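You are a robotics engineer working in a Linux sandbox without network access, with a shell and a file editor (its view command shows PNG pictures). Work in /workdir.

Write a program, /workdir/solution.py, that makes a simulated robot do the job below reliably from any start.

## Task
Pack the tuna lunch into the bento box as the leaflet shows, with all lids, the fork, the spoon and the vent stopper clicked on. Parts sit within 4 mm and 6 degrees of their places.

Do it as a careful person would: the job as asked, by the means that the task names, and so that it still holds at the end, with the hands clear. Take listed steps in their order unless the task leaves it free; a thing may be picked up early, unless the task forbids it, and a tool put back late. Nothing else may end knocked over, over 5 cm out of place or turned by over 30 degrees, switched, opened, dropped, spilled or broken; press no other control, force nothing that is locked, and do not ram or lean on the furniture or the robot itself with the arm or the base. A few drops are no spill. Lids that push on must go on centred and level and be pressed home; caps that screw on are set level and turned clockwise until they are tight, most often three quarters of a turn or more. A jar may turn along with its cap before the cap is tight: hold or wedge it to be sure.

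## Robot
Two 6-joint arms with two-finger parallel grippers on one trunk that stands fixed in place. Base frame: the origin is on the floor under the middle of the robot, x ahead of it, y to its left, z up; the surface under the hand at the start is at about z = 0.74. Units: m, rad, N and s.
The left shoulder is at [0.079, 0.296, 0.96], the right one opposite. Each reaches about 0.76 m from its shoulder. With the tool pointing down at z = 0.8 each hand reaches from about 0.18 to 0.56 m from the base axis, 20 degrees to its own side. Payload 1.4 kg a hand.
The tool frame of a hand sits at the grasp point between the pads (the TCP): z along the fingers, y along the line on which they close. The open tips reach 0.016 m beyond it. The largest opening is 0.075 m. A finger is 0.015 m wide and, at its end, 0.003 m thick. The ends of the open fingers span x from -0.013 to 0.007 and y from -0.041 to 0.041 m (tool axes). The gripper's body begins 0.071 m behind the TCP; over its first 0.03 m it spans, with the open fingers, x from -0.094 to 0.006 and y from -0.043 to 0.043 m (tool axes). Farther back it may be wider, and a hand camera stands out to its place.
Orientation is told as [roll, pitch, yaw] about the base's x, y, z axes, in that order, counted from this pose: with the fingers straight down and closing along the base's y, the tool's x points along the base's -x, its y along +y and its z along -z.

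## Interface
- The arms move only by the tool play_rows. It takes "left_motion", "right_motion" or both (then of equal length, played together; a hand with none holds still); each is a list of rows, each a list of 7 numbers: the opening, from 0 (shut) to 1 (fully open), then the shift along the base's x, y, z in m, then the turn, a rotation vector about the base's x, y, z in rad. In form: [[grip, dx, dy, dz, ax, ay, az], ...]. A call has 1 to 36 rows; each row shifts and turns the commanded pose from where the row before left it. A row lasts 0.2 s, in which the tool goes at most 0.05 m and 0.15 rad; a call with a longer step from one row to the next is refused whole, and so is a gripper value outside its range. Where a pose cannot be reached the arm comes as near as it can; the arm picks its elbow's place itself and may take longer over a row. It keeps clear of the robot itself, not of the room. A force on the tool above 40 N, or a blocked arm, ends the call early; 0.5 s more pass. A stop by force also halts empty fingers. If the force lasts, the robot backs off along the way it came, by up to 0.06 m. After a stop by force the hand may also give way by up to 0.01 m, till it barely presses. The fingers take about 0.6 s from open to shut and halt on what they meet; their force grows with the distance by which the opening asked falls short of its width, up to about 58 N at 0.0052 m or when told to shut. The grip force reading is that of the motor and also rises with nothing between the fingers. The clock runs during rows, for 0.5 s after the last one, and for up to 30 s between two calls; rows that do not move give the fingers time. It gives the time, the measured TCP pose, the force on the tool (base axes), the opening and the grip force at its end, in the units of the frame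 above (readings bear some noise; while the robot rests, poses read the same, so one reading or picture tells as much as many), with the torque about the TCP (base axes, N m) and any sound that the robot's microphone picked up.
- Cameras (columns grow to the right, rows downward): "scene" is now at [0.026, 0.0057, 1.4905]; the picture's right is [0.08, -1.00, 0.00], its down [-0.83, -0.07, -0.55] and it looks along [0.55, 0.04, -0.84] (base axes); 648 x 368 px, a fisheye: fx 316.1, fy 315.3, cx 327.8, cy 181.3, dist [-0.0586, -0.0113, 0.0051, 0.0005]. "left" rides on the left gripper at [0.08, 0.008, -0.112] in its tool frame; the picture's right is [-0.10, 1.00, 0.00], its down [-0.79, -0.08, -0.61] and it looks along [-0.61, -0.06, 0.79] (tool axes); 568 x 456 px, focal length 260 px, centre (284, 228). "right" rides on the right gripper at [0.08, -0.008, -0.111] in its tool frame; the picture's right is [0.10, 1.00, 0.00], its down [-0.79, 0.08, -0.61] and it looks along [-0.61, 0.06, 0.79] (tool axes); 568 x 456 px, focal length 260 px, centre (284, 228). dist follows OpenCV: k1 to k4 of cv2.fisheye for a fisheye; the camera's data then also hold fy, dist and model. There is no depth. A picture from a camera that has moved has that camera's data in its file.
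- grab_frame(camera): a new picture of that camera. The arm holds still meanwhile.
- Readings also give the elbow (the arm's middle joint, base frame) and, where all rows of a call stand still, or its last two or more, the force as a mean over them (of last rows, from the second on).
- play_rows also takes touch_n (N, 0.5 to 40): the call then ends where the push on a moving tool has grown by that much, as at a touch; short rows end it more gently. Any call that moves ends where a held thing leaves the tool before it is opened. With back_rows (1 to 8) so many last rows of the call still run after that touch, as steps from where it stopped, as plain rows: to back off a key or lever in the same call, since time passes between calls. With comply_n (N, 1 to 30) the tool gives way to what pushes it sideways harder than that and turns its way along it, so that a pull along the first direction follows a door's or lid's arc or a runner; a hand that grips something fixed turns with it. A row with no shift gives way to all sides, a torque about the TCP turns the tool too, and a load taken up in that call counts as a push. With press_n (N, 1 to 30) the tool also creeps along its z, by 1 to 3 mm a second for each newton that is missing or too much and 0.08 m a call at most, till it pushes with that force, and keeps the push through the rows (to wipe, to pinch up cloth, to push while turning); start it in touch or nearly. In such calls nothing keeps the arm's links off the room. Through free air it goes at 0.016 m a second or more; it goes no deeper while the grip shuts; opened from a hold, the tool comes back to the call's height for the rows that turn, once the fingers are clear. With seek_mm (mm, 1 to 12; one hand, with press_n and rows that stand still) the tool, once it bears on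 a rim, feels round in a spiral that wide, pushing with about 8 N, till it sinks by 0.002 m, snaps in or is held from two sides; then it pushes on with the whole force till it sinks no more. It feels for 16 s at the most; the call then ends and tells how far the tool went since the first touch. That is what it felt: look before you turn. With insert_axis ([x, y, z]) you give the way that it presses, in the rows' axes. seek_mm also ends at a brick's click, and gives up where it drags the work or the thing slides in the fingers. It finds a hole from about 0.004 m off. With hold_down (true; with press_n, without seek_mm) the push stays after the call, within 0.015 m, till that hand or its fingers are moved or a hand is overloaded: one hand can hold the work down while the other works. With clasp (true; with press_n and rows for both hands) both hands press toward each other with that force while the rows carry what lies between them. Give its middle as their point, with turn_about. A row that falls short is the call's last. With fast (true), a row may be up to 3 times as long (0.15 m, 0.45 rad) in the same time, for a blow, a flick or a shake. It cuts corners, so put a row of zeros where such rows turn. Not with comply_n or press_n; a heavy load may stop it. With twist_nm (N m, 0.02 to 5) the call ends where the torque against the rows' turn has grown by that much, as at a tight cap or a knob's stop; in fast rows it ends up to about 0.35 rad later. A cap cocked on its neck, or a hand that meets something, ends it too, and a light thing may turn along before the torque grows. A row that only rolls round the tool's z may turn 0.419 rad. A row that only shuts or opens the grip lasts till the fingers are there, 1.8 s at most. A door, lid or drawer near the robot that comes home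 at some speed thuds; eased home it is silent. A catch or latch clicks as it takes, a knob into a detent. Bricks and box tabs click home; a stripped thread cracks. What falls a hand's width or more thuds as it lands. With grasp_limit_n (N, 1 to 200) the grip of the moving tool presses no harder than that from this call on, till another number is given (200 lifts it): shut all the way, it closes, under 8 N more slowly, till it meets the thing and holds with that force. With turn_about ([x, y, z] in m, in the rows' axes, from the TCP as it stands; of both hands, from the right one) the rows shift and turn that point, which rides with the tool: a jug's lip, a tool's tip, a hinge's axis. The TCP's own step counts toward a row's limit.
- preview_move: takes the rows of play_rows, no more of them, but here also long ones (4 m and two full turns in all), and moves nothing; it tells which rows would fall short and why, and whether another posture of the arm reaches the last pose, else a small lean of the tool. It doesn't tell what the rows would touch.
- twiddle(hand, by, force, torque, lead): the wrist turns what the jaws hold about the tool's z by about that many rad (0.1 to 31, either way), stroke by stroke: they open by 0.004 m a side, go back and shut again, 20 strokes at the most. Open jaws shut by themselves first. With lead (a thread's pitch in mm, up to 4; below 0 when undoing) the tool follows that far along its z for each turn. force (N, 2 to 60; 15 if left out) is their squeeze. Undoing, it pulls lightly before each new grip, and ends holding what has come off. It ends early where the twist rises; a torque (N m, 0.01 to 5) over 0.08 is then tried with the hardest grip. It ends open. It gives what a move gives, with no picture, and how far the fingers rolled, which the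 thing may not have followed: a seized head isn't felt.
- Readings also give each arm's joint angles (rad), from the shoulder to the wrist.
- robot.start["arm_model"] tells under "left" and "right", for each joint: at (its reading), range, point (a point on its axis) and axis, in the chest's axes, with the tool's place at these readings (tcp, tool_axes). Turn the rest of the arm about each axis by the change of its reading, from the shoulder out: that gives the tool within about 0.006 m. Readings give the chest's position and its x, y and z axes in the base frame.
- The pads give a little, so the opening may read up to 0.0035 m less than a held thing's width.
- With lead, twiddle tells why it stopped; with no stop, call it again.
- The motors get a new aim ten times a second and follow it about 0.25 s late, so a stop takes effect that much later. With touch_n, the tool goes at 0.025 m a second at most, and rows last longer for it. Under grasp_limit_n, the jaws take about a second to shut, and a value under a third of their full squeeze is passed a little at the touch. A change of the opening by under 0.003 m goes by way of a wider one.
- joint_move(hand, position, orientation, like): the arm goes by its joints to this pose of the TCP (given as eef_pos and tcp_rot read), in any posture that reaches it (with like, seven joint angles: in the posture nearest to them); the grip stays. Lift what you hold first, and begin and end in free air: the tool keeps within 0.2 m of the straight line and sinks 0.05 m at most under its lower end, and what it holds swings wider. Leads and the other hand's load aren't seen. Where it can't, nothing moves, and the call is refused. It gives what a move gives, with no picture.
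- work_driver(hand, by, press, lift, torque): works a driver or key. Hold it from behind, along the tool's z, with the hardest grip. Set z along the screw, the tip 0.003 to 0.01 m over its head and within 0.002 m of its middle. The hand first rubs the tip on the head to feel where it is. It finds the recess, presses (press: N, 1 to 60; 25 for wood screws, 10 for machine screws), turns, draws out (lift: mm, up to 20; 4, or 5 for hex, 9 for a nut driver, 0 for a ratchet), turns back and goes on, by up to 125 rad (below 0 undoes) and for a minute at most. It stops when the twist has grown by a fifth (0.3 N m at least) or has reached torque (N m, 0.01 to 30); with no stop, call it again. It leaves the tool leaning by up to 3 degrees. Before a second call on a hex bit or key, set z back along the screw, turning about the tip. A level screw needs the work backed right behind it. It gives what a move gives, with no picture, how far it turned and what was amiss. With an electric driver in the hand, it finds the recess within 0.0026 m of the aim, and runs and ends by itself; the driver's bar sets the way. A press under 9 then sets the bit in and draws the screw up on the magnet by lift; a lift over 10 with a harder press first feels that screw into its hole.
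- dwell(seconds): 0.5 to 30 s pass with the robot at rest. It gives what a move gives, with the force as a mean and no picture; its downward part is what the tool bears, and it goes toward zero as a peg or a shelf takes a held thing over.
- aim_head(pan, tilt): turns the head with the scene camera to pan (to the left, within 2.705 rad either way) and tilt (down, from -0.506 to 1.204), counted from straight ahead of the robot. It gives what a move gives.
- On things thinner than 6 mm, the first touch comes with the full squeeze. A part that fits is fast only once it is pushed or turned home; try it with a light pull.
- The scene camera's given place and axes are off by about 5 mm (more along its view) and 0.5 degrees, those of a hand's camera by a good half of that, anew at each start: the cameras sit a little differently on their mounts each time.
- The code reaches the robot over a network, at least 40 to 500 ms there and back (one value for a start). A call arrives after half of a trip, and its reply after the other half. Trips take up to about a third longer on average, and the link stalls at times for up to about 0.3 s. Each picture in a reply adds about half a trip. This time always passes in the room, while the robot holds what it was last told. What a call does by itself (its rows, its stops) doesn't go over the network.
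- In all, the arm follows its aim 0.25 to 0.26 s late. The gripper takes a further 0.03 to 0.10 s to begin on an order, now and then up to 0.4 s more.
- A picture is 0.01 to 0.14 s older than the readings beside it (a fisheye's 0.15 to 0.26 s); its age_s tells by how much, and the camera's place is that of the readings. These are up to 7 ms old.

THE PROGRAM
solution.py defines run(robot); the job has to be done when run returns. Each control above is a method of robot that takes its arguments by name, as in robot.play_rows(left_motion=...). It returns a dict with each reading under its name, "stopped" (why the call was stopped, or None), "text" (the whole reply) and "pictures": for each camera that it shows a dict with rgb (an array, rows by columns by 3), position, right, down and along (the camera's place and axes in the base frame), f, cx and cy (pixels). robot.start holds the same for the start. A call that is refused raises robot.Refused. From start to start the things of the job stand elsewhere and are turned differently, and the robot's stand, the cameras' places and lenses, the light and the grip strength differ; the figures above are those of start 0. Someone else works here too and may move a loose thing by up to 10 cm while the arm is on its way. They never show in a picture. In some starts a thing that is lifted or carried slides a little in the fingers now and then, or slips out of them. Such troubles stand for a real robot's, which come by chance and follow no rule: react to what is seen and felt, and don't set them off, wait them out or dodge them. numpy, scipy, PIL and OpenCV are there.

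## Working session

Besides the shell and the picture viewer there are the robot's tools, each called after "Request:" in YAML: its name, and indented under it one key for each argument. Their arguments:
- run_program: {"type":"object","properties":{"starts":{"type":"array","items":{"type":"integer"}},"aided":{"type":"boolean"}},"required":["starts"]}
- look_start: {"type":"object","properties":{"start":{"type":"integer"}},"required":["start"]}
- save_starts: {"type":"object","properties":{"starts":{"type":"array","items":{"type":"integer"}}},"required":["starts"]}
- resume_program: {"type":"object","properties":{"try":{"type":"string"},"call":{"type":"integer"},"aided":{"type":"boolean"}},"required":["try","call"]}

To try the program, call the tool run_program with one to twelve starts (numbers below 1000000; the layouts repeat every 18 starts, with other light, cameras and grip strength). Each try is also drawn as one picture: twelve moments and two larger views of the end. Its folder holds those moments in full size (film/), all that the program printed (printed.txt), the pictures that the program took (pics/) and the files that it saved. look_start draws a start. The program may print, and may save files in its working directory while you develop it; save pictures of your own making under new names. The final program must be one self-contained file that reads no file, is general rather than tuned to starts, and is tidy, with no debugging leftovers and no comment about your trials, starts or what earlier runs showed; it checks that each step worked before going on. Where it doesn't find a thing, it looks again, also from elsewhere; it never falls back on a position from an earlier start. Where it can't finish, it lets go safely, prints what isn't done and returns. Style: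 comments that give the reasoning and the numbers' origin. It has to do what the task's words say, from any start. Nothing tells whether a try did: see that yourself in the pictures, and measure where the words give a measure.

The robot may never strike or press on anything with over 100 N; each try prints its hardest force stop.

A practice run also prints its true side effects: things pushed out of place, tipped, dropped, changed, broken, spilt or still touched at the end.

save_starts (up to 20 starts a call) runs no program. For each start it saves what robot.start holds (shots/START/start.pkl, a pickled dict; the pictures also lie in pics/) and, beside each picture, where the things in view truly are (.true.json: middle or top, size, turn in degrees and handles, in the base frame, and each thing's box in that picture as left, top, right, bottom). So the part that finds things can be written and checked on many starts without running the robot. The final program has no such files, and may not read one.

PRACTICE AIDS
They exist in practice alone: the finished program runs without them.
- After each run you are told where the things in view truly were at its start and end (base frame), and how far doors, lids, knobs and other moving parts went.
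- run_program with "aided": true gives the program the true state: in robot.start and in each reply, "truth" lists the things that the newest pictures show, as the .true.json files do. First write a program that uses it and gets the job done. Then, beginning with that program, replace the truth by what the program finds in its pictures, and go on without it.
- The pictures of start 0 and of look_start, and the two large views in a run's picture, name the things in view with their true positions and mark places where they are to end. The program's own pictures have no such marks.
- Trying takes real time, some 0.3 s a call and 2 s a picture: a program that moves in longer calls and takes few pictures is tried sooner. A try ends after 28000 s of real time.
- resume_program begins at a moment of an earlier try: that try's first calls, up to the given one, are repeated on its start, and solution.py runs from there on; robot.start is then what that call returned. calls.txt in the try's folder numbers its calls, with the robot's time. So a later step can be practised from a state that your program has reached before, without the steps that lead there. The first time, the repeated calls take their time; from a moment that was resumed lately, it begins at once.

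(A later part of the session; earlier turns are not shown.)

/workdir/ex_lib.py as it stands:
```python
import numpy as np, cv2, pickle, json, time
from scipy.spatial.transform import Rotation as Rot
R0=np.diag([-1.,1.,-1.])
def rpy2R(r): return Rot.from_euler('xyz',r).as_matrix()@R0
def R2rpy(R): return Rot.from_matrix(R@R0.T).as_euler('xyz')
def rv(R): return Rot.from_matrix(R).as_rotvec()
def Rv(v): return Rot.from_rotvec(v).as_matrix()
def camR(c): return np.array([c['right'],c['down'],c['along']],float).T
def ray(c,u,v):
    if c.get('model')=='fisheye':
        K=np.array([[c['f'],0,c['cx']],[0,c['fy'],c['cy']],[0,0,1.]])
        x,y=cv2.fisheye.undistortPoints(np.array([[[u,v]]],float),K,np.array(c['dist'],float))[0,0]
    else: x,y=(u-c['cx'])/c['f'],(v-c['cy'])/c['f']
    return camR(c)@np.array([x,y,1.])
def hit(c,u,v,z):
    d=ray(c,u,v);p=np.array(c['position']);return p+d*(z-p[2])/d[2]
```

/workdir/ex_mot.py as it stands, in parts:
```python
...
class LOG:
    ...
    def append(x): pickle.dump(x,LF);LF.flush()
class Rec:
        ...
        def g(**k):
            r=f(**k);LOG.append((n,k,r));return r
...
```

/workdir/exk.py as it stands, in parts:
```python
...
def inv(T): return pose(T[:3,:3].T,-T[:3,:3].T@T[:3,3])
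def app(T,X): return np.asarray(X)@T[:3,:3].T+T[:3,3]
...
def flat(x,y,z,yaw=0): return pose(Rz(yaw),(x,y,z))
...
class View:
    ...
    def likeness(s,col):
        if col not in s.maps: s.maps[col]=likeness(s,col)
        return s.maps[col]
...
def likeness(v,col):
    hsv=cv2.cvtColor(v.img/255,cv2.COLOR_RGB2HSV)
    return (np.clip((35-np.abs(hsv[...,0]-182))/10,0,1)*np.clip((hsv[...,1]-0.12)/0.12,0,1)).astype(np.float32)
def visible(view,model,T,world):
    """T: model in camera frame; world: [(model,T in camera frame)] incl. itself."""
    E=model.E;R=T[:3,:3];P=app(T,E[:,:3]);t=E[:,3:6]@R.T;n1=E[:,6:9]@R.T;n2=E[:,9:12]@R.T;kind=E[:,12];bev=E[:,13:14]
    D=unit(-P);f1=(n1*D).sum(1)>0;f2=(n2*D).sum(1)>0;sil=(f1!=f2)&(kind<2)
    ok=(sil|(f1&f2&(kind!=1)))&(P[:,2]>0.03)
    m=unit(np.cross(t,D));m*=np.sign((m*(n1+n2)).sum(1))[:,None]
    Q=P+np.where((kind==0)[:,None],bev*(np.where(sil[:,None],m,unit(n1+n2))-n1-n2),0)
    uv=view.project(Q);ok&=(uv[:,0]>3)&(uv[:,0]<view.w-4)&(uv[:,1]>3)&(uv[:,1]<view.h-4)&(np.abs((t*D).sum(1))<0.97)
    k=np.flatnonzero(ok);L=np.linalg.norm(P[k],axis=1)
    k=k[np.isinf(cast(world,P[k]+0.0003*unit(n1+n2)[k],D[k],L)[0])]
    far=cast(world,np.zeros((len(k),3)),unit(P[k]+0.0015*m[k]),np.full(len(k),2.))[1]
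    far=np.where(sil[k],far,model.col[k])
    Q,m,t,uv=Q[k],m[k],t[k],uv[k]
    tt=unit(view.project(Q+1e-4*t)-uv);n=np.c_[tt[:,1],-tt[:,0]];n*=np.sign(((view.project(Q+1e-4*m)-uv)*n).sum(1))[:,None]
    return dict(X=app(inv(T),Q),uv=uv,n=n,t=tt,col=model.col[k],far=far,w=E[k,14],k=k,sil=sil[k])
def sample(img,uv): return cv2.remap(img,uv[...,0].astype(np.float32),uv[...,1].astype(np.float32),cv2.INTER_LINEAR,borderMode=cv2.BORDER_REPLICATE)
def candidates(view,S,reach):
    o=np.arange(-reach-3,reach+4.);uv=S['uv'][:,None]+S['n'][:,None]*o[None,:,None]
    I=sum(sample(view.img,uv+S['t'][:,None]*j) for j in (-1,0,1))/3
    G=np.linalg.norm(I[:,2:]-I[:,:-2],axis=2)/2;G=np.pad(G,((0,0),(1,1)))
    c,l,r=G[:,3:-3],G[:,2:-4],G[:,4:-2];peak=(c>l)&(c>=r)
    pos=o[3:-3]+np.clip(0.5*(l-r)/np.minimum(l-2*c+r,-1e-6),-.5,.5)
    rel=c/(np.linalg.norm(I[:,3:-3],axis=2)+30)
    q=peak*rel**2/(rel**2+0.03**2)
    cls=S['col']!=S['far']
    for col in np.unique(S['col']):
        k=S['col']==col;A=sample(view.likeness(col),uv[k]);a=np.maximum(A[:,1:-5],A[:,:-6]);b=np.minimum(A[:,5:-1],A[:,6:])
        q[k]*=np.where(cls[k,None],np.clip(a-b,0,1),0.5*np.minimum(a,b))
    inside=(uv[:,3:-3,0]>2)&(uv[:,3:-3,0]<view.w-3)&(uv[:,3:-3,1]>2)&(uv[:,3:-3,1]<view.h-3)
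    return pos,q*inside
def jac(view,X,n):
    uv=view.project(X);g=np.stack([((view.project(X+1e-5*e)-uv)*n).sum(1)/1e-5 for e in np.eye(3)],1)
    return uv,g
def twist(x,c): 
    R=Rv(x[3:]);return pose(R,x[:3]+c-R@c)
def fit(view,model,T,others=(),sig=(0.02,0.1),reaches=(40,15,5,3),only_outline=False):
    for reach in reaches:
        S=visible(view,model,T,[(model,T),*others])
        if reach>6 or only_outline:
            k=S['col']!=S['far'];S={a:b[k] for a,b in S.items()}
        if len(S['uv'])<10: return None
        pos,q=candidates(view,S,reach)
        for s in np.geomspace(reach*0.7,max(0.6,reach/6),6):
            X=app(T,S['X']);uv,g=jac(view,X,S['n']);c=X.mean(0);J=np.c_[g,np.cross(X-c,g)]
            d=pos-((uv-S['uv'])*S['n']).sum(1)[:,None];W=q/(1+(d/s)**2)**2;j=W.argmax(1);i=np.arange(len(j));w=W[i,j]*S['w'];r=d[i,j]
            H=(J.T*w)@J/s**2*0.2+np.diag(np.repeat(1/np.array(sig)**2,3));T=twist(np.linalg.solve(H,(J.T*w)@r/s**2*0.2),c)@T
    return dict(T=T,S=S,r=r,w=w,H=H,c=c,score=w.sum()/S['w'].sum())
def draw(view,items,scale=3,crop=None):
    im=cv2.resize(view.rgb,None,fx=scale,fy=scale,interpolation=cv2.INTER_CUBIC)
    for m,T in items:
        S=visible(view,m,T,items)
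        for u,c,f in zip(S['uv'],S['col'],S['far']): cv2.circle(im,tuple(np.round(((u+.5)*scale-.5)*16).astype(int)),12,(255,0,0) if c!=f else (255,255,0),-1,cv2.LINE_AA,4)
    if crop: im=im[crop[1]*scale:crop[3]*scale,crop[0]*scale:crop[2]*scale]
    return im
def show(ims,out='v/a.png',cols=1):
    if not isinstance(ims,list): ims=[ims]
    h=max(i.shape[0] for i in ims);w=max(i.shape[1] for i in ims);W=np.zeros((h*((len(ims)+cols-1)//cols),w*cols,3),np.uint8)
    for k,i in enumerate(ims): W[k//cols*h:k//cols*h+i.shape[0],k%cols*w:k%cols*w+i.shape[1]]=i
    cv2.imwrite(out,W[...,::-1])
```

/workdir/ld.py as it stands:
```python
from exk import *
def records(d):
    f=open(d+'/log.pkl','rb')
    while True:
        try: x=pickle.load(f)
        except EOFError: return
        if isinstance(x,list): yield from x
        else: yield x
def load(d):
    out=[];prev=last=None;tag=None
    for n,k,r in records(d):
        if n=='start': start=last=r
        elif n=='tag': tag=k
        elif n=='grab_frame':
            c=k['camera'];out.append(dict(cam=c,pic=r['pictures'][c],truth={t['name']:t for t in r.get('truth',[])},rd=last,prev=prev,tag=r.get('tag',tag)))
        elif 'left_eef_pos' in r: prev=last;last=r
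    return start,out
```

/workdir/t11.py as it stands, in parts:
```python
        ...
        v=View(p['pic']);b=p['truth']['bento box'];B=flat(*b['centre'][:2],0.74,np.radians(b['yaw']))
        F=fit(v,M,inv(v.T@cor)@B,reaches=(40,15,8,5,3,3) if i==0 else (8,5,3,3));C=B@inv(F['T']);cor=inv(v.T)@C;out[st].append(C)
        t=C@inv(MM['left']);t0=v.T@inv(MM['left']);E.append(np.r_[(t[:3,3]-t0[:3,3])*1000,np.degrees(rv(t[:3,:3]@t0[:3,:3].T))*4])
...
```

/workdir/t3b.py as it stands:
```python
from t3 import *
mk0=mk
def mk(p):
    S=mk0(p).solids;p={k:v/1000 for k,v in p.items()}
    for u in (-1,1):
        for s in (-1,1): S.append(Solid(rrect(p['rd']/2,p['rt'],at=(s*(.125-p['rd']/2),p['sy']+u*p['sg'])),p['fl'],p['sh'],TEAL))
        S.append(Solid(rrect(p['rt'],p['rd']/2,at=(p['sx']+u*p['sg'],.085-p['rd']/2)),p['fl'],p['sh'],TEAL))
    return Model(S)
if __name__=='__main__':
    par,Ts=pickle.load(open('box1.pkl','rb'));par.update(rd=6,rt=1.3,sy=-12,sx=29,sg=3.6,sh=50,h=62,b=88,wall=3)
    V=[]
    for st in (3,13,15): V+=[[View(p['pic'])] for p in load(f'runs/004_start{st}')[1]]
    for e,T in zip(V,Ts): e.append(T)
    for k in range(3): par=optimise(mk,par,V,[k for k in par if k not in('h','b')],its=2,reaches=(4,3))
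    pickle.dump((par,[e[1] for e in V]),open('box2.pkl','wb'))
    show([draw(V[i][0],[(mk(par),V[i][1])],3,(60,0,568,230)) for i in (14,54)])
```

View /workdir/v/a.png

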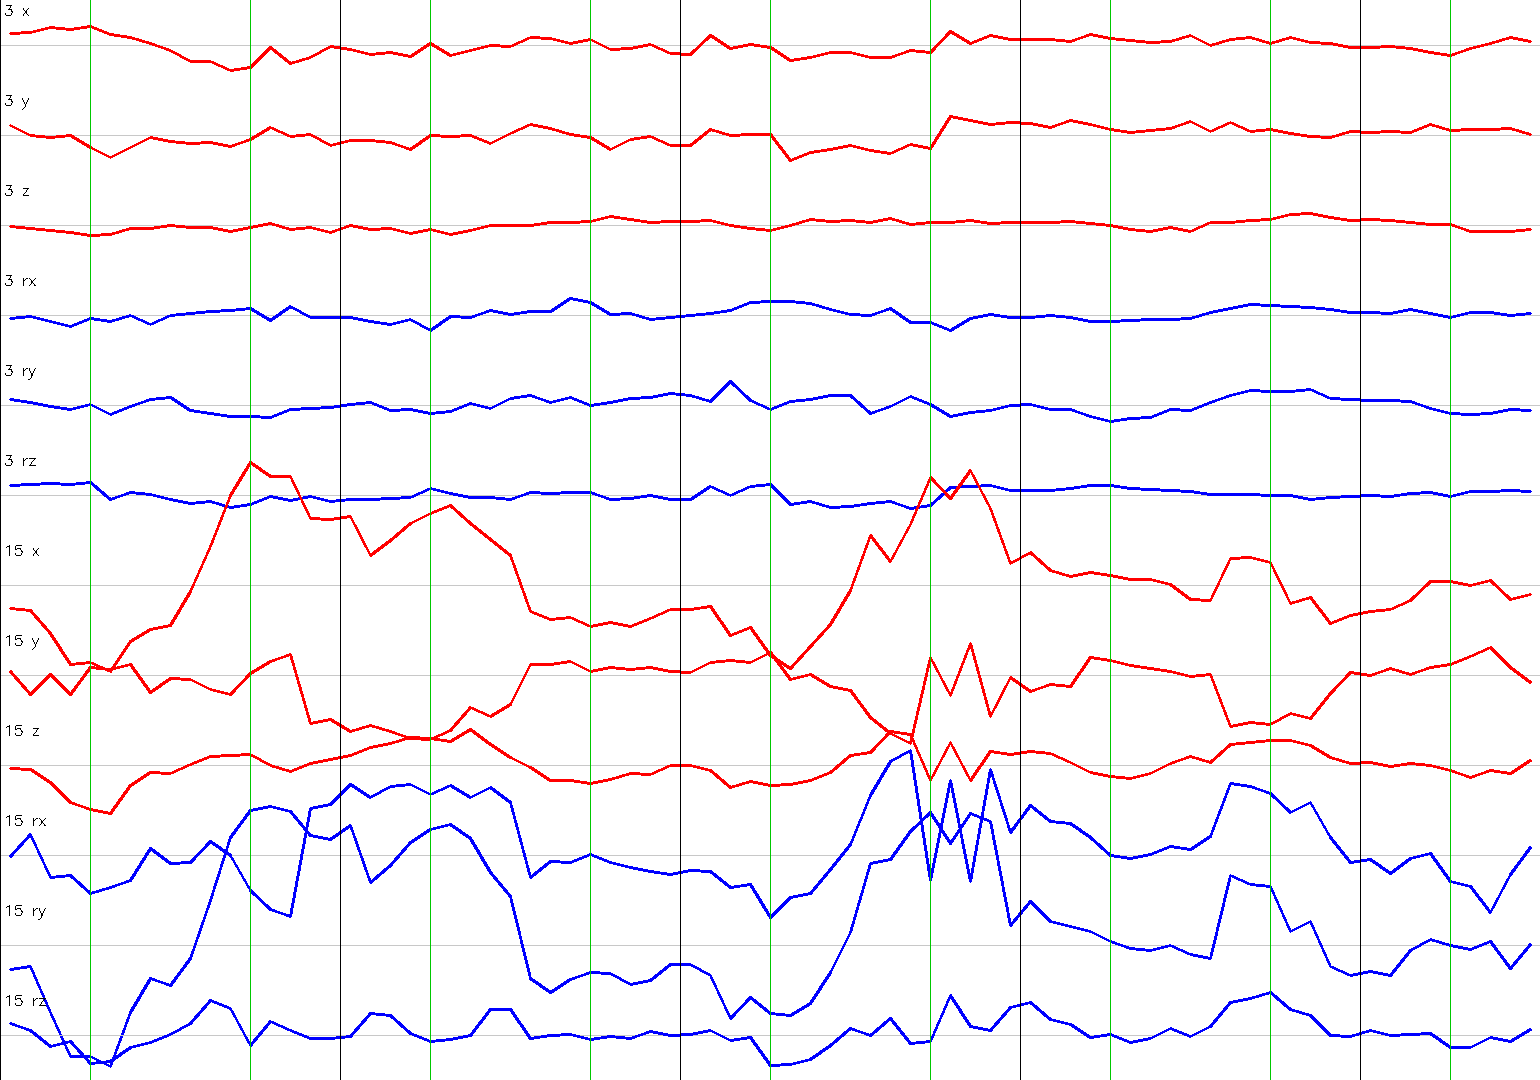

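```bash
cd /workdir; export OMP_NUM_THREADS=1 OPENBLAS_NUM_THREADS=1; cat > t12.py <<'E'
from ortho import *
from t3b import mk
par,Ts=pickle.load(open('box3.pkl','rb'));par.update(r=6,ri=3,bev=1.2,wall=3,fl=3,x1=-78,x2=0,x3=78,ry=-49,rh=13,ch=13,cx=78,cy=37,ix=-48,iy=37,sx=30);M=mk(par)
C=pickle.load(open('sweep.pkl','rb'))[15];s,P=load('runs/005_start15');ims=[]
for i in (4,13):
    p=P[i];b=p['truth']['bento box'];B=flat(*b['centre'][:2],0.74,np.radians(b['yaw']));ims.append(draw(View(p['pic']),[(M,inv(C[i])@B)],3,(0,0,568,230)))
show(ims)
E
python3 t12.py
```

```text
(no output)
```

View /workdir/v/a.png

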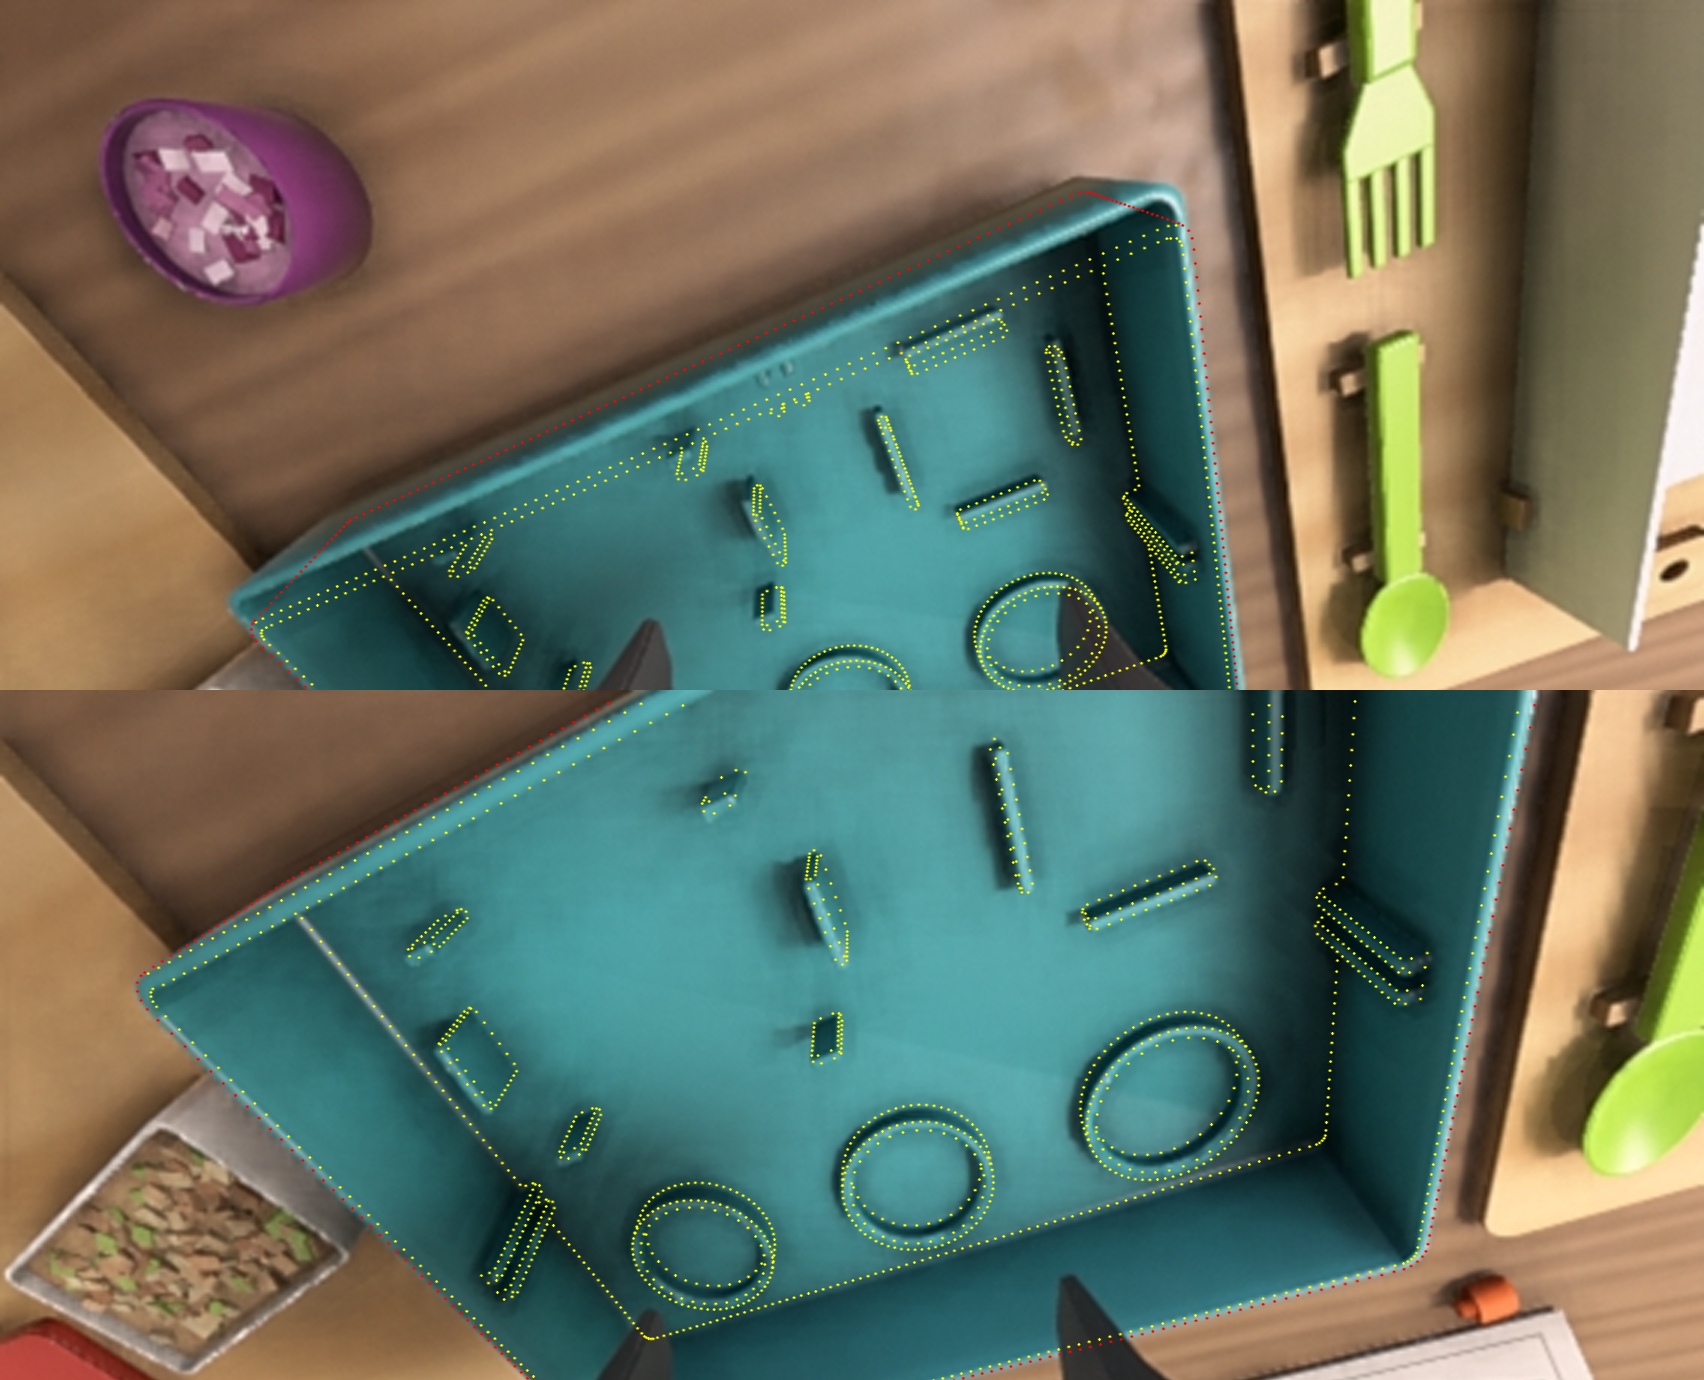

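```bash
cd /workdir; export OMP_NUM_THREADS=1 OPENBLAS_NUM_THREADS=1; python3 - <<'E'
s=open('ex_vis.py').read()
s=s.replace("return dict(X=app(inv(T),Q),uv=uv,n=n,t=tt,col=model.col[k],far=far,w=E[k,14],k=k,sil=sil[k])",
"""c1,c2=(n1*D).sum(1)[k],(n2*D).sum(1)[k];graze=np.where(sil[k],np.maximum(c1,c2),np.minimum(c1,c2))<0.25
    top=(kind[k]==0)&(E[k,11]>0.9)&(c2>0.3);pol=top*np.sign((n1[k]*m).sum(1))
    return dict(X=app(inv(T),Q),uv=uv,n=n,t=tt,col=model.col[k],far=far,w=E[k,14],k=k,sil=sil[k],graze=graze,pol=pol)""")
a=s.index('def candidates');b=s.index('def jac')
s=s[:a]+'''def candidates(view,S,reach,keep=4):
    o=np.arange(-reach-3,reach+4.);uv=S['uv'][:,None]+S['n'][:,None]*o[None,:,None]
    I0,I1,I2=(sample(view.img,uv+S['t'][:,None]*j) for j in (-1.2,0,1.2));I=(I0+I1+I2)/3
    dI=np.pad((I[:,2:]-I[:,:-2])/2,((0,0),(1,1),(0,0)));G=np.sqrt((dI*dI).sum(2))
    Gt=(((I2-I0)[:,3:-3]/2.4)**2).sum(2)
    c,l,r=G[:,3:-3],G[:,2:-4],G[:,4:-2];peak=(c>l)&(c>=r)
    pos=o[3:-3]+np.clip(0.5*(l-r)/np.minimum(l-2*c+r,-1e-6),-.5,.5)
    rel=c/(np.sqrt((I[:,3:-3]**2).sum(2))+30);near=cv2.dilate(G,np.ones((1,7),np.uint8))[:,3:-3]
    q=peak*rel**2/(rel**2+0.025**2)*c*c/(c*c+4*Gt+1e-6)*np.clip(c/(near+1e-6)*1.6,0,1)**2
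    cls=(S['col']!=S['far'])[:,None];gz=S['graze'][:,None]
    lit=np.where(dI[:,3:-3].sum(2)*S['pol'][:,None]>0,0.1,1)
    for col in np.unique(S['col']):
        k=S['col']==col;A=sample(view.likeness(col),uv[k]);a=np.maximum(A[:,1:-5],A[:,:-6]);b=np.minimum(A[:,5:-1],A[:,6:])
        base=np.where(gz[k],0.25,0.05)
        q[k]*=np.where(cls[k],base+(1-base)*np.clip(a-b,0,1),0.6*lit[k]*np.where(gz[k],np.maximum(a,b),np.minimum(a,b)))
    q*=(uv[:,3:-3,0]>2)&(uv[:,3:-3,0]<view.w-3)&(uv[:,3:-3,1]>2)&(uv[:,3:-3,1]<view.h-3)
    j=np.argsort(-q,1)[:,:keep];return np.take_along_axis(pos,j,1),np.take_along_axis(q,j,1)
'''+s[b:]
a=s.index('def fit(');b=s.index('def draw')
s=s[:a]+'''RNG=np.random.default_rng(0)
def search(J,pos,q,w0,x0,cov,starts):
    """best x for residuals pos-Jx with a Gaussian prior N(x0,cov); linearised at x=0"""
    L=np.linalg.cholesky(cov);A=(J@L).astype(np.float32);pos=(pos-(J@x0)[:,None]).astype(np.float32);q=q.astype(np.float32);n=A.shape[1]
    spread=np.sqrt(np.median((A*A).sum(1)));AA=(A[:,:,None]*A[:,None]).reshape(len(A),-1);w0=w0.astype(np.float32)
    Z=RNG.normal(size=(starts,n)).astype(np.float32)*0.8;Z[0]=0
    def step(Z,s):
        d=pos-(Z@A.T)[...,None];W=q/(1+(d/s)**2)**2;t=W.sum(2);w=w0*t/(t+0.15);r=(W*d).sum(2)/(t+1e-9)
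        H=(w@AA).reshape(-1,n,n)*(GAIN/s**2)+np.eye(n);g=(w*r)@A*(GAIN/s**2)-Z
        return Z+np.linalg.solve(H,g[...,None])[...,0].astype(np.float32),GAIN*(w0*np.log1p(t/0.15)).sum(1)-0.5*(Z*Z).sum(1),w,r
    for s in np.geomspace(max(spread*0.8,1.5),1.2,8 if starts>1 else 3): Z=step(Z,s)[0]
    if starts>1:
        for _ in range(2):
            Z=Z[np.argsort(-step(Z,1.2)[1])[:max(1,starts//4)]];w=step(Z[:1],1.2)[2][0]
            # retry round the best along the weakly fixed directions
            C=np.linalg.cholesky(np.linalg.inv((w@AA).reshape(n,n)/w.sum()/9+np.eye(n)+1e-6*np.eye(n)))
            Z=np.vstack([Z,Z[:1]+(RNG.normal(size=(starts-len(Z),n))@C.T*0.7)]).astype(np.float32)
            for s in (3,2,1.5,1.2,1.2): Z[1:]=step(Z[1:],s)[0]
    Z=Z[[np.argmax(step(Z,1.0)[1])]]
    for _ in range(3): Z,ll,w,r=step(Z,0.9)
    return x0+L@Z[0],w[0],r[0],ll[0]
GAIN=0.25
def fit(view,model,T,others=(),sig=(0.02,0.1),reaches=(40,15,5,3),only_outline=False,cov=None,centre=None,starts=12):
    c=app(T,model.verts.mean(0)) if centre is None else centre;T0=T;x=np.zeros(6)
    cov=np.diag(np.repeat(np.array(sig)**2,3)) if cov is None else cov
    for reach in reaches:
        S=visible(view,model,T,[(model,T),*others])
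        if len(S['uv'])<10: return None
        pos,q=candidates(view,S,reach);X=app(T,S['X']);uv,g=jac(view,X,S['n']);J=np.c_[g,np.cross(X-c-x[:3],g)]
        if reach==reaches[0]: x,w,r,ll=search(J,pos+(J@x)[:,None],q,S['w'],np.zeros(6),cov,starts if reach>3 else 1)
        else:
            Hp=np.linalg.inv(cov);Hl=(J.T@J)/len(J)/(reach/2.5)**2;cv=np.linalg.inv(Hp+Hl)
            x,w,r,ll=search(J,pos+(J@x)[:,None],q,S['w'],cv@Hl@x,cv,starts if reach>4 else 1)
        T=twist(x,c)@T0
    return dict(T=T,S=S,r=r,w=w,H=(J.T*w)@J,c=c,x=x,score=w.sum()/S['w'].sum())
'''+s[b:]
open('ex_vis.py','w').write(s)
E
cat ex_lib.py ex_kin.py ex_vis.py > exk.py; sed -i "s/reaches=(40,15,8,5,3,3) if i==0 else (8,5,3,3))/reaches=(40,15,6,3) if i==0 else (12,6,3),sig=(0.015,0.05) if i==0 else (0.004,0.02))/" t11.py; time python3 t11.py
```

```text
real	0m18.826s
user	0m18.463s
sys	0m0.495s
```

View /workdir/v/a.png

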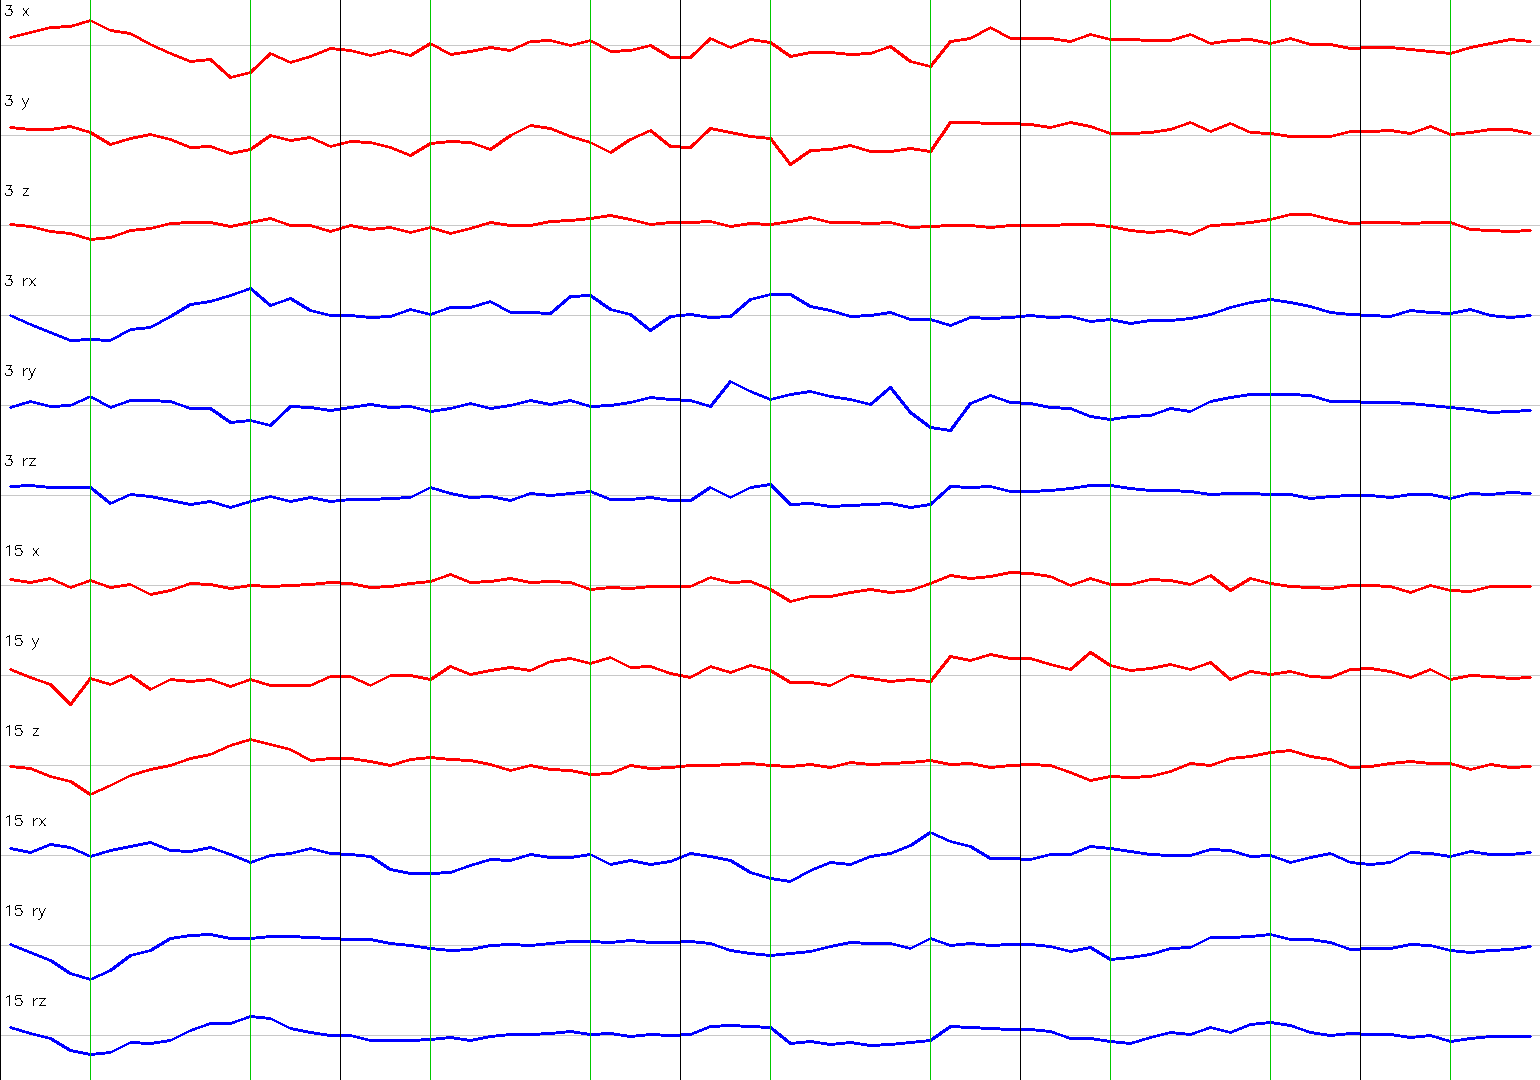

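```bash
cd /workdir; ls; wc -l *.py
```

```text
box1.pkl
box2.pkl
box3.pkl
cams0.pkl
ex1.py
ex2.py
ex3.py
ex_kin.py
ex_lib.py
ex_mot.py
ex_vis.py
exk.py
kin.pkl
kin2.pkl
kin3.pkl
ld.py
lens.pkl
mont.py
ortho.py
pics
runs
shots
solution.py
start0
sweep.pkl
t1.py
t10.py
t11.py
t12.py
t2.py
t3.py
t3b.py
t3c.py
t4.py
t5.py
t6.py
t6b.py
t7.py
t8.py
t9.py
truths.py
v
   16 ex1.py
   28 ex2.py
   22 ex3.py
   27 ex_kin.py
   16 ex_lib.py
   37 ex_mot.py
  169 ex_vis.py
  212 exk.py
   17 ld.py
   15 mont.py
   55 ortho.py
  102 solution.py
   12 t1.py
    8 t10.py
   20 t11.py
    7 t12.py
   12 t2.py
   26 t3.py
   16 t3b.py
    7 t3c.py
   27 t4.py
   27 t5.py
   47 t6.py
   47 t6b.py
   15 t7.py
   15 t8.py
   25 t9.py
    9 truths.py
 1036 total
```

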